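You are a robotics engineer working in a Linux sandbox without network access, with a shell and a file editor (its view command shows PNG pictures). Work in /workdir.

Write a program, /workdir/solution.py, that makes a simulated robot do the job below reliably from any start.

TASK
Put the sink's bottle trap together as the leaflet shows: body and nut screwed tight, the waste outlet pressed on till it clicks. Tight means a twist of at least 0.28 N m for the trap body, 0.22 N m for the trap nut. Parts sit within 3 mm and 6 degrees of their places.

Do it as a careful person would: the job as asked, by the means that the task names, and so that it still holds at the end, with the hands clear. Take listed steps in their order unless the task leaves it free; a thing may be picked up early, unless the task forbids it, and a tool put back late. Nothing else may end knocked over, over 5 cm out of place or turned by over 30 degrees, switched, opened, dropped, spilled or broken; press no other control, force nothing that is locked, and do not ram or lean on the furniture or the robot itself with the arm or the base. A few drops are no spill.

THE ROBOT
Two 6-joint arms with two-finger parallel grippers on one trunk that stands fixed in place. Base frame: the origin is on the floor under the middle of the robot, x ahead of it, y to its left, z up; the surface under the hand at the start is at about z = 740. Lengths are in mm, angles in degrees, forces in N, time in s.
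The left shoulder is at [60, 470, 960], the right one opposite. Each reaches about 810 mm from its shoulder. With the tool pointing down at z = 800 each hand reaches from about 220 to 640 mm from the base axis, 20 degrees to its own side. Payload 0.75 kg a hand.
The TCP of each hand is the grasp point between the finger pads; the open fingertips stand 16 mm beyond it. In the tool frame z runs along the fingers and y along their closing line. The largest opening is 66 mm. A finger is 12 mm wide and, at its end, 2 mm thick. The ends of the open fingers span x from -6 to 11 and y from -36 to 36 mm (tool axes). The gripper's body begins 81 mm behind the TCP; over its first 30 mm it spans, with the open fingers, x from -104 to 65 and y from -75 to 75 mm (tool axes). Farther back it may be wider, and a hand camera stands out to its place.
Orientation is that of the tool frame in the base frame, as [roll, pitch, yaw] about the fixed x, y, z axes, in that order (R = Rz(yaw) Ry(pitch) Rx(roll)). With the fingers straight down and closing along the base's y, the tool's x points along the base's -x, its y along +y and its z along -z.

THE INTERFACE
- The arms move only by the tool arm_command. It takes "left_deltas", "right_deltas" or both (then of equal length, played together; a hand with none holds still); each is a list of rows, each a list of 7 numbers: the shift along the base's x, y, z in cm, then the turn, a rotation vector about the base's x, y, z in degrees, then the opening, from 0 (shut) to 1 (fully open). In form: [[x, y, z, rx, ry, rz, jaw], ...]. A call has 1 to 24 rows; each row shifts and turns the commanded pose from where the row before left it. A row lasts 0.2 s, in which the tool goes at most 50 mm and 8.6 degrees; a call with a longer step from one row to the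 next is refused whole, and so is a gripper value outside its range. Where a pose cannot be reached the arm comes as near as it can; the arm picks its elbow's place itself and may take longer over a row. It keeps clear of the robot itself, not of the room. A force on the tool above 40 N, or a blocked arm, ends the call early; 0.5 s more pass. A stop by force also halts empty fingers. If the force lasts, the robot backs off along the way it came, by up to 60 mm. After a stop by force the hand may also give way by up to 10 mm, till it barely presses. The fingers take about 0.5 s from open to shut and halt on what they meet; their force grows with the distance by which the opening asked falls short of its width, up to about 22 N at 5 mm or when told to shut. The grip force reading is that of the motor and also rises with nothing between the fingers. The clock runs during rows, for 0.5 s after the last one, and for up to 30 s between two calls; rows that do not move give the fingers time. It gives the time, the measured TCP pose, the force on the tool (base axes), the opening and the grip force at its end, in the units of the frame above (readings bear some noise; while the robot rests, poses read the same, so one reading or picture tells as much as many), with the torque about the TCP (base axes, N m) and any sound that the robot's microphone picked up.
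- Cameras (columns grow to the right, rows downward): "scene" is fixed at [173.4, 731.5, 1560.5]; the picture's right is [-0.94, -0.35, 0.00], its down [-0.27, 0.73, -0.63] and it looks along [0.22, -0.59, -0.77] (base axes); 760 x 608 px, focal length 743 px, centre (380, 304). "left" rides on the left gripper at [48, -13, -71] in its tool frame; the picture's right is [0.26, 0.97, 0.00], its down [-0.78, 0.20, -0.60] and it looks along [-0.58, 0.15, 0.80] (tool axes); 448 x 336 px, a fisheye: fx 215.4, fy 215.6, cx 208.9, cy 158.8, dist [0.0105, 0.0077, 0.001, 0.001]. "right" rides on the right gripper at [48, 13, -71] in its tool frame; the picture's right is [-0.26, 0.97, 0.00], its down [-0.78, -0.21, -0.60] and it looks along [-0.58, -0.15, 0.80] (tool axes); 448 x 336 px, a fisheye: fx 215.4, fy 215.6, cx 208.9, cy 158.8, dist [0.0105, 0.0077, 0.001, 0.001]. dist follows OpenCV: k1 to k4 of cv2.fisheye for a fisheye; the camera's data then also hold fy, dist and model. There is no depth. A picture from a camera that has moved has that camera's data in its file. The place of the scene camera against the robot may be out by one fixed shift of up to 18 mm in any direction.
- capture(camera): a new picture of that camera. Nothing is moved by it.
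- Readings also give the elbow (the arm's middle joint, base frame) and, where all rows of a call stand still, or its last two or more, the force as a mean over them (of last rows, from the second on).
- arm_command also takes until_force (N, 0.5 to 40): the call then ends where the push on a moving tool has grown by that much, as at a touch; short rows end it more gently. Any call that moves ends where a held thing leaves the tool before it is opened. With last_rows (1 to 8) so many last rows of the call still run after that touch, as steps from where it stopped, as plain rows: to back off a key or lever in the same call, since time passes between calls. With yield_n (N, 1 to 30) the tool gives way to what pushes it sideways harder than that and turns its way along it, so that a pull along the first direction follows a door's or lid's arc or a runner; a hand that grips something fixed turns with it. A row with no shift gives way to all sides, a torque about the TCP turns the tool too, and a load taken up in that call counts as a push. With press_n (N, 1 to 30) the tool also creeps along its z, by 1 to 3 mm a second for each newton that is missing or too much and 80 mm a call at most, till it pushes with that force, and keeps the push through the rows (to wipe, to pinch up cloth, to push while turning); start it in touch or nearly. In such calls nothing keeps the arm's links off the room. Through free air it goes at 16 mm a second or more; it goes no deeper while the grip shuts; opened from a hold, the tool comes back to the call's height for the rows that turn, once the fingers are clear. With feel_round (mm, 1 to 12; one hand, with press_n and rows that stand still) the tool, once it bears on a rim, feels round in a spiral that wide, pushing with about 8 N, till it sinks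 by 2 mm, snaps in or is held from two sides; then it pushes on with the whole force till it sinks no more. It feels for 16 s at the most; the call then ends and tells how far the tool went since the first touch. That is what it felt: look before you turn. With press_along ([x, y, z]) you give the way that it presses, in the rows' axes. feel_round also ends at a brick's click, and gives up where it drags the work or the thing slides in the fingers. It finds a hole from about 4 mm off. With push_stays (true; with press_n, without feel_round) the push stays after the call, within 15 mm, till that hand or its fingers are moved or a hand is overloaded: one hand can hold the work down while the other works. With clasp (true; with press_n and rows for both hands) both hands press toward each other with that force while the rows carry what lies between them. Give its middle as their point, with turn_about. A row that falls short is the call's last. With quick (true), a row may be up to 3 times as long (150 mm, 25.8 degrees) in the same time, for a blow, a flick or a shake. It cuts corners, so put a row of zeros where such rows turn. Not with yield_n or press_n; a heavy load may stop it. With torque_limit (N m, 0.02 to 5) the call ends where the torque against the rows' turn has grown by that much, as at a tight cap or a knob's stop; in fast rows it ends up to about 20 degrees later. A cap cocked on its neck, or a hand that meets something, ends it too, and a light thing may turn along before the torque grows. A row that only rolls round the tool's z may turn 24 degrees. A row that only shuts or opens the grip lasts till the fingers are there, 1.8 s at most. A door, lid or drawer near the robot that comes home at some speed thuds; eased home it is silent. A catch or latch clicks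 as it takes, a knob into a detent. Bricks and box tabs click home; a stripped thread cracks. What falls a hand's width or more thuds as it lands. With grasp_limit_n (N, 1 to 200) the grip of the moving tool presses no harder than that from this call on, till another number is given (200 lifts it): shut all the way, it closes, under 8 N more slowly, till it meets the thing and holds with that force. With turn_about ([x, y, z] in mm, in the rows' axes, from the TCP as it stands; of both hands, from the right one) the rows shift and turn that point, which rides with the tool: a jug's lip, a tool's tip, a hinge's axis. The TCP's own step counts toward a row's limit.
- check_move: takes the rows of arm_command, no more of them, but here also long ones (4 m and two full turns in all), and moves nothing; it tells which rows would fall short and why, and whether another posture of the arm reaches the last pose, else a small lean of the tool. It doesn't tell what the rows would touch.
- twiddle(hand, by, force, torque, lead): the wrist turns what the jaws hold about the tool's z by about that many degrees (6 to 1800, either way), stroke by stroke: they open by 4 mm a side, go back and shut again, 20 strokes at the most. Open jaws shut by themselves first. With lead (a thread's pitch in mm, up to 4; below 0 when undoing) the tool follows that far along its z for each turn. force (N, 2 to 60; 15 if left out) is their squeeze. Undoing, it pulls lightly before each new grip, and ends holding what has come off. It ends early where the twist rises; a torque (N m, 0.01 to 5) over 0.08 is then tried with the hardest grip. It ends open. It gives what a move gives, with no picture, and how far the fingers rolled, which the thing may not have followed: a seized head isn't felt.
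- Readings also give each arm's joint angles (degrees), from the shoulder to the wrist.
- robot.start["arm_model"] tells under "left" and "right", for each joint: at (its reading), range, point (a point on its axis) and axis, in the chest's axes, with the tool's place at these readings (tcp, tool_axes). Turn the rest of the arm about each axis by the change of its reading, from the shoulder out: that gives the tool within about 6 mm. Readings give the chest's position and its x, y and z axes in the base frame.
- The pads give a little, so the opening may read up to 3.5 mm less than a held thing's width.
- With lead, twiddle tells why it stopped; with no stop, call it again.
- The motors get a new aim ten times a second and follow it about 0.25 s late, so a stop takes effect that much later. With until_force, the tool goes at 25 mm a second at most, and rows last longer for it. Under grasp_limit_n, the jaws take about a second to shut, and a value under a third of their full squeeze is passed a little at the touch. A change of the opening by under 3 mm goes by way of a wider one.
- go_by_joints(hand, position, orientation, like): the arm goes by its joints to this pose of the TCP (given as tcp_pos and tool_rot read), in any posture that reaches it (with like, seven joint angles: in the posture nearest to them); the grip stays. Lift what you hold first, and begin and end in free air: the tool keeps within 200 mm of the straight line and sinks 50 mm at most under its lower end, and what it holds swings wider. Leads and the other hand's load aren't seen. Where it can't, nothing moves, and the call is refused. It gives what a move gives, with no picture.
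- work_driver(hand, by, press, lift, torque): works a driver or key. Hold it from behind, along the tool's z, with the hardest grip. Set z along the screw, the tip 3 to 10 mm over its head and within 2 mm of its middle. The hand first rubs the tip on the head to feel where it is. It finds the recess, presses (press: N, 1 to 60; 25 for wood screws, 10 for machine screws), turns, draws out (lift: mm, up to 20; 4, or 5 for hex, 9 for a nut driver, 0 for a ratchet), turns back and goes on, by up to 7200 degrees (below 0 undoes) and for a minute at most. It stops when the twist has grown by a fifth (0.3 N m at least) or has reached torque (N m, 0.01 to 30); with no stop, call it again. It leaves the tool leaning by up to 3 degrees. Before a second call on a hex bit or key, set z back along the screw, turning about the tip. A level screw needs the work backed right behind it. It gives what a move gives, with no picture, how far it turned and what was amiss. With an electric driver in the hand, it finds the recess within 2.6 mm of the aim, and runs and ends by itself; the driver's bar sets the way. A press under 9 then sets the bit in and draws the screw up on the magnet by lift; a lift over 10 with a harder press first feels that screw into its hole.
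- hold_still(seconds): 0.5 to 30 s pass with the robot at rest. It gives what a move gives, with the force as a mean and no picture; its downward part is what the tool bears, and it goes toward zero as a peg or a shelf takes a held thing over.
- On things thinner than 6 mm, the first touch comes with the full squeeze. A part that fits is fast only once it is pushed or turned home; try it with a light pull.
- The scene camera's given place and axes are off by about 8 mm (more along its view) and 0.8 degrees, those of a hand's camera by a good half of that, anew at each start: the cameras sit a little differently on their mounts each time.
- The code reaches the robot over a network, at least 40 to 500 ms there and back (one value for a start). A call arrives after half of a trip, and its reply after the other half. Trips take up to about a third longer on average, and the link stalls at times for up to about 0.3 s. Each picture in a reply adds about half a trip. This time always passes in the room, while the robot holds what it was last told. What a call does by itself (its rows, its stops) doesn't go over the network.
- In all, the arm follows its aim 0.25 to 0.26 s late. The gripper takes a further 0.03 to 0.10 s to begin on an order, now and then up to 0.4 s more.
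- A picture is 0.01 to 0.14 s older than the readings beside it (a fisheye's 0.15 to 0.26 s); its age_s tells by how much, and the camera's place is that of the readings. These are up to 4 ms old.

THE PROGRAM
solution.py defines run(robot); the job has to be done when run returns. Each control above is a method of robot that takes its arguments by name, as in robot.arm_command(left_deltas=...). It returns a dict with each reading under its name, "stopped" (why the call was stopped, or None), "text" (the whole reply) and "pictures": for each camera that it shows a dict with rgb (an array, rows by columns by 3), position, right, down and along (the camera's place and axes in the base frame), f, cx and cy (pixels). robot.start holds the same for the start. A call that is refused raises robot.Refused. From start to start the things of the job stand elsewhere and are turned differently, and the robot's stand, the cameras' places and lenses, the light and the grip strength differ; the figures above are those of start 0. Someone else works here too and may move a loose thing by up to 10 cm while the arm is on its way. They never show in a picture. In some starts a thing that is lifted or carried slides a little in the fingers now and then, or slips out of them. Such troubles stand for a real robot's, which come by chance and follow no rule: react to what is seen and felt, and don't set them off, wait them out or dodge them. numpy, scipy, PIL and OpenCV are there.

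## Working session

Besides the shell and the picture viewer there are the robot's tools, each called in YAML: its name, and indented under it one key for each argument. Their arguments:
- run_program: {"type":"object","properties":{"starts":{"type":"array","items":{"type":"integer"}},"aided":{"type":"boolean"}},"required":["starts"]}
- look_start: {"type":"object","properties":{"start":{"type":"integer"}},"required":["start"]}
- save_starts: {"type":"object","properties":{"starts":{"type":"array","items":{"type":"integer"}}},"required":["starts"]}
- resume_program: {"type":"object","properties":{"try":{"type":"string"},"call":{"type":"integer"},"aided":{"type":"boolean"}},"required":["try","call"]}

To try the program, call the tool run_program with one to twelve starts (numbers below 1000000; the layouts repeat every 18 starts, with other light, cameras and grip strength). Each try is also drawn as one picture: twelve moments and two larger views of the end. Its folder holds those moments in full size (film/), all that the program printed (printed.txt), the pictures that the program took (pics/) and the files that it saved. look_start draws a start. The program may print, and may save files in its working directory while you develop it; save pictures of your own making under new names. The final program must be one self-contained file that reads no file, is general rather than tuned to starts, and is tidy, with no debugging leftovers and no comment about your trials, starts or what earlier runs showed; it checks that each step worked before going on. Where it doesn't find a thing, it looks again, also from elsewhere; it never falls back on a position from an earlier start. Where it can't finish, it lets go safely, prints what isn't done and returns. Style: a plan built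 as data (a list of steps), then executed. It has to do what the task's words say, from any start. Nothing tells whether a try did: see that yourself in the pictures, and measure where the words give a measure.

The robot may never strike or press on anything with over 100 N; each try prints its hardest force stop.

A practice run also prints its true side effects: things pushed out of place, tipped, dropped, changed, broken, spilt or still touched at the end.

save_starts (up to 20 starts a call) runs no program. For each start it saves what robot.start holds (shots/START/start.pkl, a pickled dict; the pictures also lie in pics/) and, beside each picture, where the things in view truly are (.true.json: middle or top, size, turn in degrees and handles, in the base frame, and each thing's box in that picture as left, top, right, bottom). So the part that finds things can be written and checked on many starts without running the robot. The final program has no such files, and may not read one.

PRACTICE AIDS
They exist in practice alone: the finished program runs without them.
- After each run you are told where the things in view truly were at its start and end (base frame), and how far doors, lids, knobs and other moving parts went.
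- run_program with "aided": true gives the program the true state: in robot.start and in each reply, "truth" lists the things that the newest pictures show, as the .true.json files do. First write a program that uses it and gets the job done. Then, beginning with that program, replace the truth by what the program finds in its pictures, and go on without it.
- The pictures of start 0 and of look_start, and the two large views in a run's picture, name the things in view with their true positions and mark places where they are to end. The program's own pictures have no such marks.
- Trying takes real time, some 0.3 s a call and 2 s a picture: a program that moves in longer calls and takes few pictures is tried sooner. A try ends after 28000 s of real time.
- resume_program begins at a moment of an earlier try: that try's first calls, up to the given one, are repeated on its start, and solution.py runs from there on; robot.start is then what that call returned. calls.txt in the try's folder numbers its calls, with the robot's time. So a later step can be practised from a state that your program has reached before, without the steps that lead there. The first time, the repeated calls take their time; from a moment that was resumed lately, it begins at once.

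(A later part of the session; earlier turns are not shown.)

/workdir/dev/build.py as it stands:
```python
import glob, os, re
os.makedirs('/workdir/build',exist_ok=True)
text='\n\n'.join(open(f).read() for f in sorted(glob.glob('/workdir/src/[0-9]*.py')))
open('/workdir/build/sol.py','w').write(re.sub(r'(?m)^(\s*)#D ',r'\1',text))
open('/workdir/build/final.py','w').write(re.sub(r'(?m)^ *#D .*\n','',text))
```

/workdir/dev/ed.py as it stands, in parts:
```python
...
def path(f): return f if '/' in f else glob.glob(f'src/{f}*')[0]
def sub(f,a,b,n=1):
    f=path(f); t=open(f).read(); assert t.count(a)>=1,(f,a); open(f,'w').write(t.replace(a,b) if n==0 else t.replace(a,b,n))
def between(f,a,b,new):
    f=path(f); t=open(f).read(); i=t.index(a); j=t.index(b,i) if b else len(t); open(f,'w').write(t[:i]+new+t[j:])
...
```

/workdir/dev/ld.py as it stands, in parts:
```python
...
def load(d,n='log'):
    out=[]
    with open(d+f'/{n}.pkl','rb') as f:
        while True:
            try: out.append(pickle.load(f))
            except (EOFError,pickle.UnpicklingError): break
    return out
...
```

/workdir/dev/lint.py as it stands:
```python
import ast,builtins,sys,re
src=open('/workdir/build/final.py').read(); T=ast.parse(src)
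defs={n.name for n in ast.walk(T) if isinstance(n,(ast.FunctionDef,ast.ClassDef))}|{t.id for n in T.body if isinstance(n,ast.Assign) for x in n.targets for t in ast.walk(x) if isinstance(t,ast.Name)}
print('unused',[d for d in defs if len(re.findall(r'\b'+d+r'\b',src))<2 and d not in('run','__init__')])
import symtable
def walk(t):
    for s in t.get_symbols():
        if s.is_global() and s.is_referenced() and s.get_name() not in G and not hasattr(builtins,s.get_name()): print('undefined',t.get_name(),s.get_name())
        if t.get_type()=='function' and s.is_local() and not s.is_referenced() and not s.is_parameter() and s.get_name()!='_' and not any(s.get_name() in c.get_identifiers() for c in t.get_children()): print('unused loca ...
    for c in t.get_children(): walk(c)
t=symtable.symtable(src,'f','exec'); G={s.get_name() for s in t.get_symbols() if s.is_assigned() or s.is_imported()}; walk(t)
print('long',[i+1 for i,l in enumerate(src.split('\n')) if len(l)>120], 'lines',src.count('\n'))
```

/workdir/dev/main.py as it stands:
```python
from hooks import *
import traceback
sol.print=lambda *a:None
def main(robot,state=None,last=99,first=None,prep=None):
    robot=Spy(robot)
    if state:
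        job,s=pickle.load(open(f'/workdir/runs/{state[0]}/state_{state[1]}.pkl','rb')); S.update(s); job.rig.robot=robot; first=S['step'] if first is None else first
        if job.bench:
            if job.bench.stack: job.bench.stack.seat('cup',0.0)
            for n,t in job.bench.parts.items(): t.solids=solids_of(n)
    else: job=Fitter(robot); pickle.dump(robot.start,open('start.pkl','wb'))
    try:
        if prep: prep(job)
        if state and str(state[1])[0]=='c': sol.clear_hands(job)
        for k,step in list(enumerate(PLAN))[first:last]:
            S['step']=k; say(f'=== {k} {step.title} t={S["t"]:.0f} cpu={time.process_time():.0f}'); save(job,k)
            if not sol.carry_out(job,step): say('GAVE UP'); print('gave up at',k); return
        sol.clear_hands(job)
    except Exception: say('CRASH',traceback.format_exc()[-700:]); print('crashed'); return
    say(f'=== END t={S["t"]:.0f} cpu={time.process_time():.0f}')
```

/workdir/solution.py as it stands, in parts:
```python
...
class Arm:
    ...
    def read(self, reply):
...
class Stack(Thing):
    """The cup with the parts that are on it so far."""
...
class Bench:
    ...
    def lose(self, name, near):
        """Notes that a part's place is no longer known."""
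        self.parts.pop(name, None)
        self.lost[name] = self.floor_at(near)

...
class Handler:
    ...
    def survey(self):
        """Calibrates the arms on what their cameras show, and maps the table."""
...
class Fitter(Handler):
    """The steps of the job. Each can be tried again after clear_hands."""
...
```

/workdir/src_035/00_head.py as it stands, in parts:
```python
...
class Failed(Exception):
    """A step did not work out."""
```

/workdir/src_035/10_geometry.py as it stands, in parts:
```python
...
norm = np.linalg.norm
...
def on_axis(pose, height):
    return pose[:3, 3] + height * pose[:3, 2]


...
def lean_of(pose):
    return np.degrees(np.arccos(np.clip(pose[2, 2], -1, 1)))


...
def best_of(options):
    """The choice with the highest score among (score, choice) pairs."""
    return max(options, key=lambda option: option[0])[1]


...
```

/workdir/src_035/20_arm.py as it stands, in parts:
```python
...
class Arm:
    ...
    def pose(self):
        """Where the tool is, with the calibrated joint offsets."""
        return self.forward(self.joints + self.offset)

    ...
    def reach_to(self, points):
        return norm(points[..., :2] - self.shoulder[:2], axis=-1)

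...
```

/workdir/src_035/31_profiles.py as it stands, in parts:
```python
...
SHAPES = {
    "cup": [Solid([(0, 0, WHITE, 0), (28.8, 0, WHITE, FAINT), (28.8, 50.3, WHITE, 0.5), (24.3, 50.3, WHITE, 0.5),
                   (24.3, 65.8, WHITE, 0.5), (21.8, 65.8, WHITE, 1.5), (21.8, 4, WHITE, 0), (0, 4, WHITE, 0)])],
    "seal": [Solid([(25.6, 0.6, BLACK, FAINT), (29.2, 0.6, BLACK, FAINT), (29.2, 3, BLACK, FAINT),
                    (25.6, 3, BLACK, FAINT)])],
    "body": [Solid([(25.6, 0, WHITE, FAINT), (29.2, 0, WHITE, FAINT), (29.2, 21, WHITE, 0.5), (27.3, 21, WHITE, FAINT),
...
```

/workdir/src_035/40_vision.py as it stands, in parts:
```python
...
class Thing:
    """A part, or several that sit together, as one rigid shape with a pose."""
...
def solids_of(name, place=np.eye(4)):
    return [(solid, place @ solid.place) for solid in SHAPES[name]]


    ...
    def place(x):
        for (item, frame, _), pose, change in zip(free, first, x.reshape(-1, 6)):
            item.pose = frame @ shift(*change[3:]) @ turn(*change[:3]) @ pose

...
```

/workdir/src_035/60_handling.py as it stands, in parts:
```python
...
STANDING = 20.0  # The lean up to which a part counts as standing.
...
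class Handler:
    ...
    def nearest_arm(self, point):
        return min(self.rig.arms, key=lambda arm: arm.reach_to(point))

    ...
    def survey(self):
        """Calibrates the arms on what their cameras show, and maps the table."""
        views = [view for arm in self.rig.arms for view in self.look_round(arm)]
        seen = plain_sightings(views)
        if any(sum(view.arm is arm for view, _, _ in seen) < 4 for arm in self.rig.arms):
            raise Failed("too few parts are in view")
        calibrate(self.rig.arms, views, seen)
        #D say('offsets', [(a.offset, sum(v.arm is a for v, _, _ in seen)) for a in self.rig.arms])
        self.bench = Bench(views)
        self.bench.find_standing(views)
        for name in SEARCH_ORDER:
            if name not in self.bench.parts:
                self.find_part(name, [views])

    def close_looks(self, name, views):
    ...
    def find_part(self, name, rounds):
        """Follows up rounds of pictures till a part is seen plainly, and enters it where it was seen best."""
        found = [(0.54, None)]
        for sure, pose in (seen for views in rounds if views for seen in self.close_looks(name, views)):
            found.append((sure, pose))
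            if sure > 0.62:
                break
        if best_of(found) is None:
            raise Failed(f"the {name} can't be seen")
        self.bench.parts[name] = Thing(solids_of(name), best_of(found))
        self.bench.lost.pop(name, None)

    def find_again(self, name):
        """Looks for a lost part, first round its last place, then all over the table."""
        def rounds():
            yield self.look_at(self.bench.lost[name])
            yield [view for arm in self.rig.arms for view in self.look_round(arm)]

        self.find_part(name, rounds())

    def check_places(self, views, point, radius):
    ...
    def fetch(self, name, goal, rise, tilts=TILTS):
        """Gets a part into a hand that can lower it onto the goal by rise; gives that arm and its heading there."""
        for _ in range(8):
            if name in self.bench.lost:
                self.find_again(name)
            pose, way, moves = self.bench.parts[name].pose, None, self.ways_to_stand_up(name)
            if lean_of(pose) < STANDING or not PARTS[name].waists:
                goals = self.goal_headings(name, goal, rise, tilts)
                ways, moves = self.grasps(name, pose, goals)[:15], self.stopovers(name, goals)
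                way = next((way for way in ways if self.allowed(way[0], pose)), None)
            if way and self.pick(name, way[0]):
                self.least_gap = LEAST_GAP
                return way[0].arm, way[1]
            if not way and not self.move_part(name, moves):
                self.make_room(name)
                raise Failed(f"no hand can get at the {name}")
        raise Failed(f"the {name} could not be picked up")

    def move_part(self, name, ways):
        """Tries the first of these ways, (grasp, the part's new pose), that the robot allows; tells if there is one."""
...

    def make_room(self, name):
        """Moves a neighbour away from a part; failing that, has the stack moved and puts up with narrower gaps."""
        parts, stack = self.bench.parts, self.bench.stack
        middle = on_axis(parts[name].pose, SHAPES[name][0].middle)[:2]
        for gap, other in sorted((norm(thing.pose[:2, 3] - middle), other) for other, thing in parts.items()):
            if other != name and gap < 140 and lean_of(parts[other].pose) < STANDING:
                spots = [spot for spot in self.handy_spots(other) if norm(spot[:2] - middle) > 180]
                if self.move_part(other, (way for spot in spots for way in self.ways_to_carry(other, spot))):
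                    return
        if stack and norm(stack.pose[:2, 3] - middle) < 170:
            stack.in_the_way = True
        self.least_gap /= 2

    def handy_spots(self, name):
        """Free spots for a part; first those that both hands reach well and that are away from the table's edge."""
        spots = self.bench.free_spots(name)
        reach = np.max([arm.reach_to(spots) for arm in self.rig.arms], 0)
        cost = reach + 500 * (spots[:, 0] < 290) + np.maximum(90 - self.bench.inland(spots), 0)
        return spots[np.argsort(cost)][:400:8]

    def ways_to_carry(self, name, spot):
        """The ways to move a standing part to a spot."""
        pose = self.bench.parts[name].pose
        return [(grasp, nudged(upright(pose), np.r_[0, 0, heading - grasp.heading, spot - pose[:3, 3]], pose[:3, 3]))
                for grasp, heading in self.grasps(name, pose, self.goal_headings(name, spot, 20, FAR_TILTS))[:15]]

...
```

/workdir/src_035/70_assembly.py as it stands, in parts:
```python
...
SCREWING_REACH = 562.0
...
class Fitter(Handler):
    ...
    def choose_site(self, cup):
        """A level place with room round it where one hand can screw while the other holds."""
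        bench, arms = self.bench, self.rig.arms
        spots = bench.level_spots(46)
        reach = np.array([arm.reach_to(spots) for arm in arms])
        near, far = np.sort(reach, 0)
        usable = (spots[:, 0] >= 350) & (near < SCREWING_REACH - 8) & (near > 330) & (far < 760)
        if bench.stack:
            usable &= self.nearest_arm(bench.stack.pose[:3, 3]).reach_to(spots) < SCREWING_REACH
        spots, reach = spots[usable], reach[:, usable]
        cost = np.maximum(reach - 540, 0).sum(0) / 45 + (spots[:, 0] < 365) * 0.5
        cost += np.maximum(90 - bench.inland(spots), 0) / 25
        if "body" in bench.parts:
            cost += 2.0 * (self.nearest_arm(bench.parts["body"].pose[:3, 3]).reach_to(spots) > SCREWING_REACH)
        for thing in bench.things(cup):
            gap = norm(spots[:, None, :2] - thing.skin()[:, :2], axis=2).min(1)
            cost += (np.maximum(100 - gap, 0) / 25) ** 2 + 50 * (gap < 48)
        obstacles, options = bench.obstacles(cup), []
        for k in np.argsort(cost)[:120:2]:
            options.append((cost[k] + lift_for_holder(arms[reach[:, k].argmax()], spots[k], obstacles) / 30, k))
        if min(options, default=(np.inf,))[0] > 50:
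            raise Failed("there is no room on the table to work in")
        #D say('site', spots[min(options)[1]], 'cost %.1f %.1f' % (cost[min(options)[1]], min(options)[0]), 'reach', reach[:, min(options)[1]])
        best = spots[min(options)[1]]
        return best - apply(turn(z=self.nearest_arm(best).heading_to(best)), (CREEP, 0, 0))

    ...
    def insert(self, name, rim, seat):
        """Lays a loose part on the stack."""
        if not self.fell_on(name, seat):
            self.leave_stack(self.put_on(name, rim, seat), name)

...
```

```bash
cd /workdir && cat src/30_shapes.py; sed -n 1,25p src/31_profiles.py | cut -c1-220; ls runs/035_start609/film; ls runs/035_start609/pics | head -120 | tr '\n' ' '
```

```text
# ---------------------------------------------------------------- shapes of the parts

AIR, WHITE, BLACK, RED, STEEL = range(5)


def colour_steps():
    """The step in (red, green, blue, least of them) that shows going from one stuff to another."""
    grey, white = (1 / 3, 1 / 3, 1 / 3, 0), (0, 0, 0, 1)
    steps = np.zeros((5, 5, 4))
    for a, b, step in [(AIR, WHITE, white), (BLACK, WHITE, white), (RED, WHITE, white), (BLACK, AIR, grey),
                       (BLACK, STEEL, grey), (RED, AIR, (-0.25, 1, 0, 0)), (BLACK, RED, (1, 0, 0, 0))]:
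        steps[a, b], steps[b, a] = step, np.negative(step)
    return steps


COLOUR_STEPS = colour_steps()


class Solid:
    """A solid of revolution.

    Each corner of its profile is (radius, height, stuff of the next side, how plainly the edge shows).
    """

    def __init__(self, profile, place=np.eye(4)):
        self.profile = np.array(profile, float)
        self.place = place
        self.corners = self.profile[:, :2]
        self.sides = np.roll(self.corners, -1, 0) - self.corners
        self.stuff = self.profile[:, 2].astype(int)
        self.radius, self.height = self.corners.max(0)
        self.middle = (self.height + self.corners[:, 1].min()) / 2
        self.bound = np.hypot(self.radius, self.height - self.middle)
        wall = np.vstack([np.linspace(corner, corner + side, int(side[1] / 12) + 2)
                          for corner, side in zip(self.corners, self.sides) if side[1] > 0])
        self.skin = np.array([(r * np.cos(a), r * np.sin(a), z) for r, z in wall for a in np.arange(0, 6.2, np.pi / 6)])

    def hit(self, eye, rays):
        """Distance to the surface and the stuff there along each ray, in the solid's frame."""
        rise = np.where(np.abs(self.sides[:, 1]) < 1e-3, 1e-3, self.sides[:, 1])
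        flare = self.sides[:, 0] / rise
        r0, r1 = self.corners[:, 0] + flare * (eye[2] - self.corners[:, 1]), flare * rays[:, 2:]
        a = (rays[:, :2] ** 2).sum(1)[:, None] - r1 ** 2
        b = (rays[:, :2] @ eye[:2])[:, None] - r0 * r1
        c = eye[:2] @ eye[:2] - r0 ** 2
        with np.errstate(invalid="ignore", divide="ignore"):
            root = np.sqrt(b * b - a * c)
            depth = np.stack([(-b - root) / a, (-b + root) / a])
            share = (eye[2] + depth * rays[:, 2:] - self.corners[:, 1]) / rise
            depth = np.where((share >= 0) & (share <= 1) & (depth > 0), depth, np.inf).min(0)
        return depth.min(1), self.stuff[depth.argmin(1)]

    def lines(self, eye, gap):
        """Points, tangents and weights along the rims and the contours seen from the eye."""
        marks = []
        away = max(np.hypot(eye[0], eye[1]), 1e-6)
        for (r, z, _, weight), (dr, dz) in zip(self.profile, self.sides):
            if weight > 0:
                a = np.linspace(0, 2 * np.pi, int(np.clip(2 * np.pi * r / gap, 12, 120)), endpoint=False)
                c, s, one = np.cos(a), np.sin(a), np.ones_like(a)
                marks.append(np.stack([r * c, r * s, z * one, -s, c, 0 * one, weight * one], 1))
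            graze = (r + dr / dz * (eye[2] - z)) / away if dz > 2 else 1.0
            if abs(graze) < 1:
                count = int(max(1, dz / gap * away / np.hypot(away, eye[2] - z)))
                u, one = (np.arange(count) + 0.5) / count, np.ones(count)
                for a in np.arctan2(eye[1], eye[0]) + np.arccos(graze) * np.array([1, -1]):
                    c, s = np.cos(a) * one, np.sin(a) * one
                    marks.append(np.stack([(r + u * dr) * c, (r + u * dr) * s, z + u * dz,
                                           dr * c, dr * s, dz * one, one], 1))
        marks = np.vstack(marks)
        return marks[:, :3], unit(marks[:, 3:6]), marks[:, 6]


def first_hit(placed, rays):
    """Depth and stuff along camera rays among (solid, pose in the camera's frame) pairs."""
    depth, stuff = np.full(len(rays), np.inf), np.zeros(len(rays), int)
    for solid, pose in placed:
        centre = on_axis(pose, solid.middle)
        near = np.flatnonzero(centre @ centre - (rays @ centre) ** 2 < solid.bound ** 2 + 1)
        if len(near):
            d, s = solid.hit(-pose[:3, 3] @ pose[:3, :3], rays[near] @ pose[:3, :3])
            closer = d < depth[near]
            depth[near[closer]], stuff[near[closer]] = d[closer], s[closer]
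    return depth, stuff
FAINT = 0.01
SHAPES = {
    "cup": [Solid([(0, 0, WHITE, 0), (28.8, 0, WHITE, FAINT), (28.8, 50.3, WHITE, 0.5), (24.3, 50.3, WHITE, 0.5),
                   (24.3, 65.8, WHITE, 0.5), (21.8, 65.8, WHITE, 1.5), (21.8, 4, WHITE, 0), (0, 4, WHITE, 0)])],
    "seal": [Solid([(25.6, 0.6, BLACK, FAINT), (29.2, 0.6, BLACK, FAINT), (29.2, 3, BLACK, FAINT),
                    (25.6, 3, BLACK, FAINT)])],
    "body": [Solid([(25.6, 0, WHITE, FAINT), (29.2, 0, WHITE, FAINT), (29.2, 21, WHITE, 0.5), (27.3, 21, WHITE, FAINT),
                    (27.3, 60, WHITE, 0.3), (19.9, 68.5, WHITE, 0.3), (19.9, 83.8, WHITE, 0.5),
                    (16.4, 83.8, WHITE, 1.5), (16.4, 20, WHITE, 0), (25.6, 20, WHITE, 0)]),
             Solid([(13.7, 20, WHITE, 0), (16.5, 20, WHITE, 0), (16.5, 58, WHITE, 1), (13.7, 58, WHITE, 1)],
                   shift(z=41) @ turn(y=90))],
    "pipe": [Solid([(13.6, 0, WHITE, 0), (15.8, 0, WHITE, FAINT), (15.8, 88.7, BLACK, 1), (15.8, 95.7, WHITE, 1),
                    (15.8, 99.5, WHITE, 0.5), (13.6, 99.5, WHITE, 1.5)])],
    "washer": [Solid([(16.4, 0.6, RED, FAINT), (19.8, 0.6, RED, FAINT), (19.8, 7.9, RED, 0.5), (16.4, 7.9, RED, 0.5)])],
    "nut": [Solid([(20.8, 0, WHITE, FAINT), (24.3, 0, WHITE, FAINT), (24.3, 23.4, WHITE, 0.5), (16.6, 23.4, WHITE, 2),
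                   (16.6, 21.5, WHITE, FAINT), (20.8, 21.5, WHITE, 0)])],
    "outlet": [Solid([(17, 0, WHITE, FAINT), (19.9, 0, WHITE, FAINT), (19.9, 17.8, STEEL, FAINT),
                      (26.5, 24.2, STEEL, FAINT), (26.5, 39.5, STEEL, FAINT), (29.5, 39.5, STEEL, FAINT),
                      (29.5, 41.5, STEEL, 0.5), (24.9, 42.7, STEEL, 1.5), (23.1, 24.3, STEEL, 0.5),
                      (18.9, 19.1, STEEL, 0.7), (11.8, 18.7, STEEL, 0.7), (11.8, 16.8, STEEL, FAINT),
                      (17, 16.8, WHITE, 0)])],
    "sieve": [Solid([(0, 0, STEEL, 0), (18.1, 0, STEEL, FAINT), (21.5, 6.1, STEEL, FAINT), (21.8, 16, STEEL, 0.5),
                     (19.8, 16.3, STEEL, 0.5), (19.8, 7, STEEL, 0), (17.1, 3.2, STEEL, 0.3), (2.4, 3.2, STEEL, 0),
                     (2.4, 25.4, STEEL, 0), (6.3, 25.4, STEEL, 0.5), (6.3, 36.5, STEEL, 1), (0, 36.5, STEEL, 0)])],
}
00_0s.png
01_40s.png
02_103s.png
03_145s.png
04_208s.png
05_298s.png
06_459s.png
07_649s.png
08_850s.png
09_996s.png
10_1169s.png
11_1321s.png
000_left.json 000_left.png 000_right.json 000_right.png 000_scene.json 000_scene.png 005_left.json 005_left.png 007_left.json 007_left.png 010_left.json 010_left.png 012_left.json 012_left.png 015_left.json 015_left.png 017_left.json 017_left.png 020_left.json 020_left.png 022_left.json 022_left.png 026_left.json 026_left.png 030_right.json 030_right.png 032_right.json 032_right.png 035_right.json 035_right.png 037_right.json 037_right.png 040_right.json 040_right.png 042_right.json 042_right.png 045_right.json 045_right.png 047_right.json 047_right.png 050_right.json 050_right.png 056_left.json 056_left.png 063_left.json 063_left.png 075_left.json 075_left.png 085_left.json 085_left.png 088_left.json 088_left.png 092_left.json 092_left.png 117_left.json 117_left.png 119_left.json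 119_left.png 122_left.json 122_left.png 126_left.json 126_left.png 130_left.json 130_left.png 133_left.json 133_left.png 136_left.json 136_left.png 140_left.json 140_left.png 143_left.json 143_left.png 149_right.json 149_right.png 152_right.json 152_right.png 155_right.json 155_right.png 161_left.json 161_left.png 164_left.json 164_left.png 167_left.json 167_left.png 171_left.json 171_left.png 174_left.json 174_left.png 177_left.json 177_left.png 180_left.json 180_left.png 182_left.json 182_left.png 184_left.json 184_left.png 186_left.json 186_left.png 188_left.json 188_left.png 191_left.json 191_left.png 193_left.json 193_left.png 195_left.json 195_left.png 197_left.json 197_left.png 201_right.json 201_right.png 203_right.json 203_right.png 205_right.json 205_right.png 207_right.json 207_right.png 209_right.json 209_right.png 211_right.json 211_right.png 
```

```bash
cd /workdir && cat dev/ed.py && cat dev/hooks.py | head -90 && cat runs/035_start609/pics/092_left.json | head -30; sed -n 84,96p runs/035_start609/calls.txt
```

```text
import os,glob; os.chdir('/workdir')
def path(f): return f if '/' in f else glob.glob(f'src/{f}*')[0]
def sub(f,a,b,n=1):
    f=path(f); t=open(f).read(); assert t.count(a)>=1,(f,a); open(f,'w').write(t.replace(a,b) if n==0 else t.replace(a,b,n))
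def between(f,a,b,new):
    f=path(f); t=open(f).read(); i=t.index(a); j=t.index(b,i) if b else len(t); open(f,'w').write(t[:i]+new+t[j:])
def add(f,new): open(path(f),'a').write(new)
import os; os.environ['OPENBLAS_NUM_THREADS']='1'
import sys, pickle, time; sys.path[:0]=['/workdir/build','/workdir/dev']
import sol; from sol import *
cv2.setNumThreads(1); np.set_printoptions(suppress=True,linewidth=200,precision=1,legacy="1.25")
S=dict(calls=0,truth={},pics=0,t=0,n=0); LIVE=dict(on=False,pic=None)
def say(*a):
    if not LIVE['on']: return LIVE.get('quiet') or print(*a)
    with open('dbg.txt','a') as f: print(f"[{S['calls']}]",*a,file=f)
SKIP=('left_','right_','chest','left joints','right joints','text','truth','pictures','time_s','taken','stops so far','stopped in')
class Spy:
    def __init__(s,r):
        s._r=r; s.start=r.start; s.Refused=r.Refused; s._note(r.start); LIVE['on']=True
    def _note(s,r):
        for t in r.get('truth',[]):
            k=t['name'].split()[-1]+('' if 'tray' not in t['name'] else 'L' if min(t['size'][:2])>180 else 'R'); S['truth'][k]=dict(t,call=S['calls'])
    def __getattr__(s,n):
        if n.startswith('__'): raise AttributeError(n)
        def f(**kw):
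            r=getattr(s._r,n)(**kw); S['calls']+=1; s._note(r); S['t']=r.get('time_s',S['t'])
            x={k:v for k,v in r.items() if not k.startswith(SKIP) and v}
            if n=='check_move':
                if 'every row is in reach' not in r['text']: say('  CHECK',r['text'][:200].replace('\n',' '))
            elif x: say('  REPLY',n,x)
            if n=='capture': LIVE['pic']=r['pictures'][kw['camera']]
            with open('calls.pkl','ab') as fh: pickle.dump((S['calls'],n,kw,{k:v for k,v in r.items() if k!='pictures'}),fh)
            return r
        return f
def keep(rig,v):
    if not LIVE['on']: return
    with open('log.pkl','ab') as f: pickle.dump(dict(pic=LIVE['pic'],pose=v.pose,clear=np.packbits(v.clear),cam=v.arm.side,call=S['calls'],truth=dict(S['truth']),joints=[a.joints for a in rig.arms],width=[a.width for a in rig.arms],tool=v.arm.pose,grip=v.arm.grip,load=v.arm.load),f)
def save(job,name):
    r=job.rig.robot; job.rig.robot=None; pickle.dump((job,dict(S)),open(f'state_{name}.pkl','wb')); job.rig.robot=r
def draw(view,things,others=(),scale=3,size=None,center=None):
    im=cv2.resize(np.ascontiguousarray(np.clip(view.image[...,2::-1],0,255).astype(np.uint8)),None,fx=scale,fy=scale,interpolation=cv2.INTER_CUBIC); al=[]
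    for th,c in zip(things,[(0,255,0),(255,0,255),(0,255,255),(255,255,0)]*4):
        uv=view.edges(th,[*things,*others],3).pixels; al.append(uv)
        for u in np.round((uv+.5)*scale-1).astype(int): im[max(u[1],0):u[1]+2,max(u[0],0):u[0]+2]=c
    if size:
        al=np.vstack(al+[np.zeros((0,2))]); c=view.pixels(center) if center is not None else (al.min(0)+al.max(0))/2 if len(al) else view.centre
        im=cv2.getRectSubPix(im,(size,size),tuple(np.round(c*scale)+.5))
    return np.ascontiguousarray(im[::-1,::-1])
def pic(tag,view,things,k=0):
    if LIVE['on']:
        im=draw(view,things,scale=2,size=400); cv2.putText(im,f"{S['calls']} {tag}",(4,16),0,.55,(0,255,255),2); cv2.imwrite(f"v{S['calls']-k:04d}.jpg",im)
def tr(*ns):
    return ' | '.join(f"{n} {np.array(t['centre'][:2])} z{t['foot_top_z'][0]:.0f} yaw{t['yaw']:.0f} t{t['tilt']}"+'(old)'*(t.get('call',0)<S['calls']) for n in ns if (t:=S['truth'].get(n)))
def true_pose(n,truth=None):
    t=(truth or S['truth'])[n]; return shift(*t['centre'][:2],t['foot_top_z'][0])@turn(z=t['yaw'])@shift(-14.5*(n=='body'))
def err(n,p):
    if n not in S['truth'] or p is None: return ''
    T=true_pose(n); return f"err {p-T[:3,3]}" if p.ndim==1 else f"err {p[:3,3]-T[:3,3]} tilt {swing(UP,p[:3,2])[:2]}"+(f" yaw {wrap(bearing(p[:,0])-bearing(T[:,0])):.0f}" if n=='body' else '')
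def view_of(e):
    v=View(e['pic']); v.pose=e['pose'].copy(); w=v.clear; c=e['clear']; v.clear=c.copy() if c.ndim==2 else np.unpackbits(c).reshape(w.shape); v.judge_colours(w>v.clear); return v
def moves(a,q0,aims,a0):
    with open('moves.pkl','ab') as f: pickle.dump(dict(call=S['calls'],side=a.side,by=sys._getframe(2).f_code.co_name,a0=a0,q0=q0,aims=np.array(aims),q=a.joints,sag=a.sag.copy(),F=a.force,load=a.load is not None),f)
def rel(job,arm):
    n=next((n for n,t in job.bench.parts.items() if t is arm.load),None)
    return true_pose(n)[:3,3]-true_pose('cup')[:3,3] if n in S['truth'] and 'cup' in S['truth'] else ''
for _k in 'rel moves say keep save pic tr err S true_pose'.split(): setattr(sol,_k,globals()[_k])
{"position": [291.3, 302.2, 850.5], "right": [0.9647, 0.2619, 0.0274], "down": [0.1912, -0.7682, 0.6109], "along": [0.181, -0.5841, -0.7912], "f": 215.4, "cx": 208.9, "cy": 158.8, "fy": 215.6, "dist": [0.0105, 0.0077, 0.001, 0.001], "model": "fisheye", "age_s": 0.224}84 159.4 s arm_command
85 164.7 s arm_command
86 165.9 s arm_command
87 167.7 s arm_command
88 172.3 s arm_command
89 173.2 s go_by_joints
90 174.4 s arm_command
91 175.4 s arm_command
92 176.3 s go_by_joints
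93 181.8 s arm_command
94 186.2 s arm_command
95 186.3 s capture
96 191.2 s arm_command
```

```bash
cd /workdir && cat dev/drop2.py dev/sol_drop.py dev/ds.sh dev/lg.sh dev/cp.py
```

```text
from main import *
def drop(job,name,r):
    arm,h=job.fetch(name,np.array([380.,60,740]),20); spot=job.bench.floor_at(arm.origin[:3,3])
    for k in range(200):
        q=arm.joints+(0,0,0,r.uniform(-50,50),r.uniform(-50,20),0); P=arm.forward(q)
        P=shift(*spot+(r.uniform(60,110)+PARTS[name].grip)*UP-apply(P,TIPS))@P
        if arm.slack(P)>2 and arm.inverse(P)[4]>10 and clearance(P,66,job.obstacles(arm,arm.load))>25 and lean_of(P@arm.grip)>20-k/8: break
    job.travel(arm,P); job.let_go(arm,66,0); job.bench.lose(name,spot); job.park(arm); say('--- dropped',name,'from',spot,tr(name))
def recover(job,name):
    for _ in range(8):
        if name in job.bench.lost: job.find_again(name); say('--- found',name,tr(name),'lean %.0f'%lean_of(job.bench.parts[name].pose))
        if lean_of(job.bench.parts[name].pose)<20: return say('--- recovered',name,tr(name))
        if not job.move_part(name,job.ways_to_stand_up(name)): job.make_room(name); raise Failed('no hand')
    raise Failed('loop')
def go(robot,todo,seed):
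    r=np.random.default_rng(seed)
    def prep(job):
        sol.carry_out(job,PLAN[0]); save(job,1); gone=[]
        for name in todo:
            if name in gone or S['calls']>560: continue
            sol.ATTEMPTS=3
            if not sol.carry_out(job,Step('d',lambda j:drop(j,name,r),{})): say('--- NOT PICKED',name,tr(name)); gone.append(name); continue
            S['step']=1; save(job,'d%d'%S['calls'])
            if not sol.carry_out(job,Step('r',lambda j:recover(j,name),{})): say('--- NOT RECOVERED',name,tr(name)); gone.append(name)
    main(robot,prep=prep,first=0,last=0)
import sys; sys.path.insert(0,'/workdir/dev')
from drop2 import *
REST=[['pipe','outlet','seal'],['nut','sieve','washer'],['outlet','pipe','nut'],['sieve','seal','pipe']]
def run(robot):
    s=int(os.getcwd().split('start')[-1])
    go(robot,['body','cup','body']+REST[s%4]+['cup','body'],s)
for d in /workdir/runs/$1_start*; do echo "## ${d##*start}"; grep -h -- "---\|TROUBLE\|CRASH\|Error\|  move " $d/dbg.txt | sed 's/--- //; s/ from \[[^]]*\] [a-z]*//; s/recovered.*/OK|/; s/found [a-z]* [a-z]*/found/; s/ yaw[-0-9]*//; s/the [a-z]* arm stopped short: //; s/stopped in row.*hand): //; s/; the commanded.*//; s/move [a-z]* to \[[^]]*\] lean/mv/; s/TROUBLE/!/; s/  */ /g; s/\.//g' | tr '\n' ' ' | tr '|' '\n' | grep "!\|NOT\|CRASH\|found.*found" | cut -c1-${2:-520}; echo "   ok: $(grep -c -- '--- recovered' $d/dbg.txt) of $(grep -c -- '--- dropped' $d/dbg.txt), moves $(grep -c '  move .*lean [1-9]' $d/dbg.txt)"; done
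# lg.sh run from to [exclude-regex]
awk -F'[][]' -v a=$2 -v b=$3 '/^\[/{k=$2} k>=a&&k<=b' /workdir/runs/$1/dbg.txt | grep -v "${4:-settle}\|File \|\^\^" | sed 's/  */ /g; s/\[ /[/g; s/ \]/]/g' | cut -c1-${5:-170}
from hooks import *
import json,glob
def tool(f):
    j=json.load(open(f)); P=np.eye(4); P[:3,:3]=np.array([j['right'],j['down'],j['along']]).T; P[:3,3]=j['position']; return P
st=pickle.load(open('/workdir/runs/024_start137/start.pkl','rb'))
M={}
for s in ('left','right'):
    T=shift(*st[s+'_tcp_pos']); T[:3,:3]=Rotation.from_euler('xyz',st[s+'_tool_rot'],degrees=True).as_matrix(); M[s]=inv(T)@View(st['pictures'][s]).pose
for n in sys.argv[2:]:
    for f in glob.glob(f'/workdir/runs/{sys.argv[1]}/pics/{int(n):03d}_*.json'):
        T=tool(f)@inv(M[f.split('_')[-1][:-5]]); print(f[-14:],'tips',apply(T,TIPS),'z axis',np.degrees(T[:2,2]),'heading %.0f'%wrap(bearing(T[:,1])-90))
```

```bash
cd /workdir && cat > /tmp/e.py <<'EOF'
import sys; sys.path.insert(0,'/workdir/dev')
from ed import *
sub('60','''            if name not in self.bench.parts:
                self.find_part(name, [views])
''','''            if name not in self.bench.parts and not self.find_part(name, [views]):
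                raise Failed(f"the {name} can't be seen")
''')
sub('60','''        """Follows up rounds of pictures till a part is seen plainly, and enters it where it was seen best."""''',
 '''        """Follows up rounds of pictures till a part is seen plainly; enters it where it was seen best, if at all."""''')
sub('60','''        if best_of(found) is None:
            raise Failed(f"the {name} can't be seen")
        self.bench.parts[name] = Thing(solids_of(name), best_of(found))
        self.bench.lost.pop(name, None)
''','''        if best_of(found) is not None:
            self.bench.parts[name] = Thing(solids_of(name), best_of(found))
            self.bench.lost.pop(name, None)
        return name in self.bench.parts
''')
sub('60','''        """Looks for a lost part, first round its last place, then all over the table."""''',
 '''        """Looks for a lost part round its last place, then all over the table; failing that, moves what may hide it."""''')
sub('60','''        self.find_part(name, rounds())
''','''        if not self.find_part(name, rounds()):
            self.make_room(name, self.bench.lost[name])
            raise Failed(f"the {name} can't be seen")
''')
sub('60','''                self.make_room(name)
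                raise Failed(f"no hand can get at the {name}")
''','''                self.make_room(name, on_axis(pose, SHAPES[name][0].middle))
                raise Failed(f"no hand can get at the {name}")
''')
between('60','    def make_room(self, name):','    def handy_spots','''    def make_room(self, name, place):
        """Moves a neighbour away from a part's place; failing that, has the stack moved and accepts narrower gaps."""
        parts, stack = self.bench.parts, self.bench.stack
        for gap, other in sorted((norm(thing.pose[:2, 3] - place[:2]), other) for other, thing in parts.items()):
            if other != name and gap < 140 and lean_of(parts[other].pose) < STANDING:
                spots = [spot for spot in self.handy_spots(other) if norm(spot[:2] - place[:2]) > 180]
                if self.move_part(other, (way for spot in spots for way in self.ways_to_carry(other, spot))):
                    return
        if stack and norm(stack.pose[:2, 3] - place[:2]) < 170:
            stack.in_the_way = True
        self.least_gap /= 2

''')
sub('70','''            usable &= self.nearest_arm(bench.stack.pose[:3, 3]).reach_to(spots) < SCREWING_REACH
''','''            foot = bench.stack.pose[:3, 3]
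            usable &= self.nearest_arm(foot).reach_to(spots) < SCREWING_REACH
            if bench.lost:
                usable &= norm(spots - foot, axis=1) > 100
''')
EOF
python3 /tmp/e.py && python3 dev/build.py && python3 dev/lint.py | head
sed -i 's/job.make_room(name); raise/job.make_room(name,job.bench.parts[name].pose[:3,3]); raise/' dev/drop2.py; grep -n "make_room" dev/*.py | cut -c1-160
python3 dev/cp.py 035_start609 85 92 117 119 122 | head
```

```text
unused []
unused local plain_sightings name
unused local residuals places
undefined top self
unused local inland distance
unused local fallen_grasps obstacles
unused local quarter_turns by
unused local sits stack
long [] lines 2052
dev/drop2.py:13:        if not job.move_part(name,job.ways_to_stand_up(name)): job.make_room(name,job.bench.parts[name].pose[:3,3]); raise Failed('no hand')
/085_left.json tips [444.1  76.2 828.7] z axis [ 6.5 -6.1] heading -46
/092_left.json tips [306.2 255.1 764.7] z axis [ 1.7 -0.6] heading -90
/117_left.json tips [443.3  79.4 813.7] z axis [1.7 0.6] heading -165
/119_left.json tips [441.9  77.8 817.5] z axis [ 1.3 -0.1] heading -46
/122_left.json tips [442.5  77.2 816.6] z axis [1.5 0.1] heading 74
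```

```bash
cd /workdir && cp solution.py /tmp/final_035.py && cat > dev/sol_609.py <<'EOF'
import sys; sys.path.insert(0,'/workdir/dev')
from main import *
def prep(job):
    order=sol.SEARCH_ORDER; sol.SEARCH_ORDER=order[1:]
    job.survey(); sol.SEARCH_ORDER=order
    b=job.bench; p=b.parts.pop('cup').pose; b.stack=Stack(p,p[:3,3].copy()); b.lose('seal',p[:3,3]+(-10,15,0))
def run(robot): main(robot,prep=prep,first=2,last=4)
EOF
cp dev/sol_609.py solution.py
```

```text
(no output)
```

resume_program:
  try: "035_start609"
  call: 93
  aided: true

```text
start 609: the program crashed; ended at 182 s after 0 calls; force stops 0; side effects: none; picture: runs/036_start609/film.png
truly, at the start (base frame, mm): trap cup middle [459.0, 2.0, 773.0], turned -41.0 degrees; black trap seal middle [307.0, 259.0, 754.0], turned -80.0 degrees; inlet pipe middle [357.0, -214.0, 794.0], turned 81.0 degrees; red washer middle [211.0, 15.0, 744.0], turned 88.0 degrees; waste sieve middle [392.0, -335.0, 758.0], turned -102.0 degrees; trap body middle [413.0, 267.0, 786.0], turned 38.0 degrees; trap nut middle [337.0, 41.0, 752.0], turned -98.0 degrees; waste outlet middle [527.0, -222.0, 761.0], turned 13.0 degrees; blue tray middle [358.0, -175.0, 746.0], turned -90.0 degrees; blue tray middle [377.0, 236.0, 746.0], turned -80.0 degrees; bottle trap leaflet middle [670.0, 129.0, 873.0], turned -88.0 degrees
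truly, at the end (base frame, mm): trap cup middle [444.0, 80.0, 773.0], turned -38.0 degrees; black trap seal middle [448.0, 126.0, 765.0], turned 4.0 degrees; inlet pipe middle [357.0, -214.0, 794.0], turned 81.0 degrees; red washer middle [211.0, 15.0, 744.0], turned 88.0 degrees; waste sieve middle [392.0, -335.0, 758.0], turned -102.0 degrees; trap body middle [413.0, 267.0, 786.0], turned 38.0 degrees; trap nut middle [337.0, 41.0, 752.0], turned -98.0 degrees; waste outlet middle [527.0, -222.0, 761.0], turned 13.0 degrees; blue tray middle [377.0, 236.0, 746.0], turned -80.0 degrees; bottle trap leaflet middle [670.0, 129.0, 873.0], turned -88.0 degrees; blue tray middle [358.0, -175.0, 746.0], turned -90.0 degrees
Traceback (most recent call last):
  File "solution.py", line 7, in run
    def run(robot): main(robot,prep=prep,first=2,last=4)
                    ~~~~^^^^^^^^^^^^^^^^^^^^^^^^^^^^^^^^
  File "/workdir/dev/main.py", line 11, in main
    else: job=Fitter(robot); pickle.dump(robot.start,open('start.pkl','wb'))
              ~~~~~~^^^^^^^
  File "/workdir/build/sol.py", line 1185, in __init__
    self.rig = Rig(robot)
               ~~~^^^^^^^
  File "/workdir/build/sol.py", line 950, in __init__
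    arm.mount, _ = find_mount(View(robot.start["pictures"][arm.side]), arm.reading, arm.width)
                                   ~~~~~~~~~~~~~~~~~~~~~~~^^^^^^^^^^
KeyError: 'left'
```

save_starts:
  starts: [609]

```text
shots/609: start.pkl, pics/000_scene.true.json, pics/000_right.true.json, pics/000_left.true.json
```

```bash
cd /workdir && cat src/50_rig.py; sed -n 1,110p src/20_arm.py
```

```text
# ---------------------------------------------------------------- the robot

# Boxes round the gripper in the tool frame: rail, fisheye camera, its stalk, camera housing, its bracket, wrist.
HAND_BOXES = [((-18, -75, -111), (20, 75, -70)), ((40, -26, -95), (68, 26, -63)), ((20, -20, -111), (50, 20, -81)),
              ((-110, -23, -145), (-55, 23, -92)), ((-55, -20, -140), (-18, 20, -105)),
              ((-32, -35, -230), (32, 35, -111))]
FINGER_BOXES = [((-6, 0, 2), (11, 8, 16)), ((-12, 1, -14), (15, 15, 2)), ((-19, 3, -34), (19, 22, -14)),
                ((-27, 5, -70), (27, 26, -34))]


def corners_of(box, count=2):
    return np.array(np.meshgrid(*np.linspace(*box, count).T)).reshape(3, -1).T


HAND_POINTS = np.vstack([corners_of(box, 3) for box in HAND_BOXES])


def clearance(tool, opening, obstacles, load=None):
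    """The gap that the hand, with a load (points in the tool frame), leaves to these points and to the table."""
    boxes = [on_finger(box, opening, sign) for box in FINGER_BOXES for sign in (1, -1)] + HAND_BOXES
    if load is not None:
        boxes.append((load.min(0), load.max(0)))
    low, high = np.sort(boxes, 1).transpose(1, 0, 2)
    near = apply(inv(tool), obstacles[norm(obstacles - on_axis(tool, -70), axis=1) < 210])[:, None]
    gaps = norm(np.maximum(0, np.maximum(low - near, near - high)), axis=2)
    return min(gaps.min(initial=60), apply(tool, HAND_POINTS)[:, 2].min() - TABLE - TRAY_FLOOR)


class Rig:
    """The robot with its two arms and their cameras."""

    def __init__(self, robot):
        self.robot = robot
        self.arms = [Arm(self, "left"), Arm(self, "right")]
        self.clicked = self.cracked = False
        for arm in self.arms:
            arm.mount, _ = find_mount(View(robot.start["pictures"][arm.side]), arm.reading, arm.width)

    def other(self, arm):
        return self.arms[arm is self.arms[0]]

    def command(self, arm, rows):
        try:
            reply = self.robot.arm_command(**{arm.side + "_deltas": rows})
        except self.robot.Refused as refusal:
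            raise Failed(f"the {arm.side} arm refused a move: {refusal}")
        for each in self.arms:
            each.read(reply)
        heard = str(reply.get("heard"))
        self.clicked |= "click" in heard or "snap" in heard
        self.cracked |= "crack" in heard
        return reply

    def look(self, arm):
        view = View(self.robot.capture(camera=arm.side)["pictures"][arm.side])
        view.arm, view.joints, view.pose = arm, arm.joints, arm.pose @ arm.mount
        whole = view.clear.copy()
        for hand in self.arms:
            for piece in FINGER_PIECES:
                for sign in (1, -1):
                    view.hide(apply(hand.pose, on_finger(piece, hand.width, sign)), 2 if hand is arm else 5)
        view.judge_colours(whole > view.clear)
        for box in HAND_BOXES:
            view.hide(apply(self.other(arm).pose, corners_of(box)), 5)
        #D keep(self, view)
        return view
# ---------------------------------------------------------------- the arms

UPPER_ARM = np.array([59.55, 0.0, 300.0])
FOREARM, HAND, WRIST_REACH = 300.0, 199.75, 596.0
JOINT_LOW = np.array([-170, -95, 24, -80, -100, -170])
JOINT_HIGH = np.array([170, 66, 170, 80, 122, 170])
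JOINT_PLAY = np.array([0.22, 0.78, 0.42, 0.14, 0.2, 0.32])
JOINT_SAG = np.array([0.0, -0.7, -0.35, 0.0, -0.1, 0.0])
LEAST_WRIST_BEND = 3.8
MAX_OPENING = 66.0
TIPS, ON_AXIS = np.array([2.5, 0.0, 16.0]), np.array([0.6, 0.0, 16.0])


def past_straight_wrist(last, aim):
    """The joint aims that lead from the last to the next without a halt where the wrist is straight."""
    def bent(q, pitch):
        return np.r_[q[:4], pitch, q[5]]

    least = np.copysign(LEAST_WRIST_BEND, aim[4])
    leap = [bent(last, -least), bent(last, least)] if last[4] * least < 0 else []
    return leap + [bent(aim, least) if abs(aim[4]) < LEAST_WRIST_BEND else aim]


class Arm:
    """One arm, steered in joint space so that the play of each joint can be taken up."""

    def __init__(self, rig, side):
        self.rig, self.side = rig, side
        start = rig.robot.start
        model = start["arm_model"][side]
        self.shoulder = np.add(model["point"][1], start["chest position"])
        self.sense = np.sign(model["axis"][0][2])
        self.offset = np.zeros(6)
        self.sag = JOINT_SAG.copy()
        self.opening = MAX_OPENING
        self.mount = None
        self.load = self.grip = self.span = self.origin = None
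        self.adrift = True
        self.read(start)
        self.aim = self.joints + self.sag

    def read(self, reply):
        side = self.side
        self.reading = shift(*reply[side + "_tcp_pos"])
        self.reading[:3, :3] = Rotation.from_euler("xyz", reply[side + "_tool_rot"], degrees=True).as_matrix()
        angles = np.delete(reply[side + "_joint angles"], 2)
        self.joints = angles + 0.7 * np.clip(self.inverse(self.reading) - angles, -0.15, 0.15)
        self.width = reply[side + "_gripper_width"]
        self.force = np.array(reply.get(side + "_mean force", reply[side + "_force"]))
        self.moment = np.array(reply[side + "_moment"])

    def links(self, q):
        """The frames of the upper arm, the forearm and the tool."""
        s = self.sense
        upper = shift(*self.shoulder) @ turn(z=s * q[0]) @ turn(y=q[1])
        fore = upper @ shift(*UPPER_ARM) @ turn(y=q[2]) @ turn(z=s * q[3])
        return upper, fore, fore @ shift(z=FOREARM) @ turn(y=q[4]) @ turn(z=s * q[5]) @ shift(z=HAND)

    def forward(self, q):
        return self.links(q)[2]

    def inverse(self, pose):
        wrist = on_axis(pose, -HAND) - self.shoulder
        d, a, b = norm(wrist), norm(UPPER_ARM), FOREARM
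        lean = np.degrees(np.arccos(wrist[2] / d) - np.arccos(np.clip((d * d + a * a - b * b) / (2 * d * a), -1, 1)))
        bend = np.degrees(np.arccos(np.clip((d * d - a * a - b * b) / (2 * a * b), -1, 1)))
        crook = np.degrees(np.arctan2(UPPER_ARM[0], UPPER_ARM[2]))
        rest = (turn(z=bearing(wrist)) @ turn(y=lean + bend)).T @ pose
        roll = wrap(2 * bearing(rest[:, 2])) / 2
        rest = turn(z=-roll) @ rest
        pitch, spin = bearing((rest[2, 2], rest[0, 2])), bearing((rest[1, 1], rest[1, 0]))
        s = self.sense
        return np.array([s * bearing(wrist), lean - crook, bend + crook, s * roll, pitch, s * spin])

    def jacobian(self, q, point):
        """Turn (rows 0-2) and shift (rows 3-5) of a point on the tool for a degree of each joint."""
        upper, fore, tool = self.links(q)
        s, wrist = self.sense, on_axis(fore, FOREARM)
        axes = np.array([s * UP, upper[:3, 1], upper[:3, 1], s * fore[:3, 2], fore[:3, 1], s * tool[:3, 2]])
        through = np.array([self.shoulder, self.shoulder, fore[:3, 3], wrist, wrist, wrist])
        return np.vstack([axes.T, np.radians(np.cross(axes, point - through)).T])

    @property
    def pose(self):
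        """Where the tool is, with the calibrated joint offsets."""
        return self.forward(self.joints + self.offset)

    def joints_for(self, pose):
        return self.inverse(pose) - self.offset

    def slack(self, pose):
        """How many degrees the joints keep from their ends at this pose."""
        q = self.joints_for(pose)
        return min((q - JOINT_LOW).min(), (JOINT_HIGH - q).min())

    def heading_to(self, point):
        return bearing(point[:2] - self.shoulder[:2])

    def reach_to(self, points):
        return norm(points[..., :2] - self.shoulder[:2], axis=-1)

    def within_reach(self, pose):
        """The pose, drawn toward the shoulder as far as the arm's length demands."""
        wrist = on_axis(pose, -HAND) - self.shoulder
        excess = norm(wrist[:2]) - np.sqrt(WRIST_REACH ** 2 - wrist[2] ** 2)
        return shift(*-unit(wrist[:2]) * max(excess, 0)) @ pose

    def swung_up(self, pose, point, gap):
        """The pose from which the shoulder alone lowers a point of the tool by this gap."""
        q = self.inverse(pose)
```

```bash
cd /workdir && cat > dev/sol_609.py <<'EOF'
import sys, types; sys.path.insert(0,'/workdir/dev')
import main as M
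from main import *
def fitter(robot):
    job=Fitter(types.SimpleNamespace(start=pickle.load(open('/workdir/shots/609/start.pkl','rb')))); job.rig.robot=robot
    for a in job.rig.arms: a.read(robot.start); a.aim=a.joints+a.sag
    return job
M.Fitter=fitter
def prep(job):
    order=sol.SEARCH_ORDER; sol.SEARCH_ORDER=order[1:]
    job.survey(); sol.SEARCH_ORDER=order
    b=job.bench; p=b.parts.pop('cup').pose; b.stack=Stack(p,p[:3,3].copy()); b.lose('seal',p[:3,3]+(-10,15,0))
def run(robot): M.main(robot,prep=prep,first=2,last=4)
EOF
cp dev/sol_609.py solution.py
```

```text
(no output)
```

resume_program:
  try: "035_start609"
  call: 93
  aided: true

```text
start 609: the program ran to its end; ended at 1032 s after 509 calls; force stops 0; side effects: none; picture: runs/038_start609/film.png
truly, at the start (base frame, mm): trap cup middle [459.0, 2.0, 773.0], turned -41.0 degrees; black trap seal middle [307.0, 259.0, 754.0], turned -80.0 degrees; inlet pipe middle [357.0, -214.0, 794.0], turned 81.0 degrees; red washer middle [211.0, 15.0, 744.0], turned 88.0 degrees; waste sieve middle [392.0, -335.0, 758.0], turned -102.0 degrees; trap body middle [413.0, 267.0, 786.0], turned 38.0 degrees; trap nut middle [337.0, 41.0, 752.0], turned -98.0 degrees; waste outlet middle [527.0, -222.0, 761.0], turned 13.0 degrees; blue tray middle [358.0, -175.0, 746.0], turned -90.0 degrees; blue tray middle [377.0, 236.0, 746.0], turned -80.0 degrees; bottle trap leaflet middle [670.0, 129.0, 873.0], turned -88.0 degrees
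truly, at the end (base frame, mm): trap cup middle [353.0, 38.0, 773.0], turned 64.0 degrees; black trap seal middle [353.0, 38.0, 794.0], turned 40.0 degrees; inlet pipe middle [357.0, -214.0, 794.0], turned 81.0 degrees; red washer middle [211.0, 15.0, 744.0], turned 88.0 degrees; waste sieve middle [392.0, -335.0, 758.0], turned -102.0 degrees; trap body middle [367.0, 42.0, 838.0], turned 19.0 degrees; trap nut middle [310.0, -54.0, 752.0], turned -128.0 degrees; blue tray middle [377.0, 236.0, 746.0], turned -80.0 degrees; blue tray middle [358.0, -175.0, 746.0], turned -90.0 degrees
```

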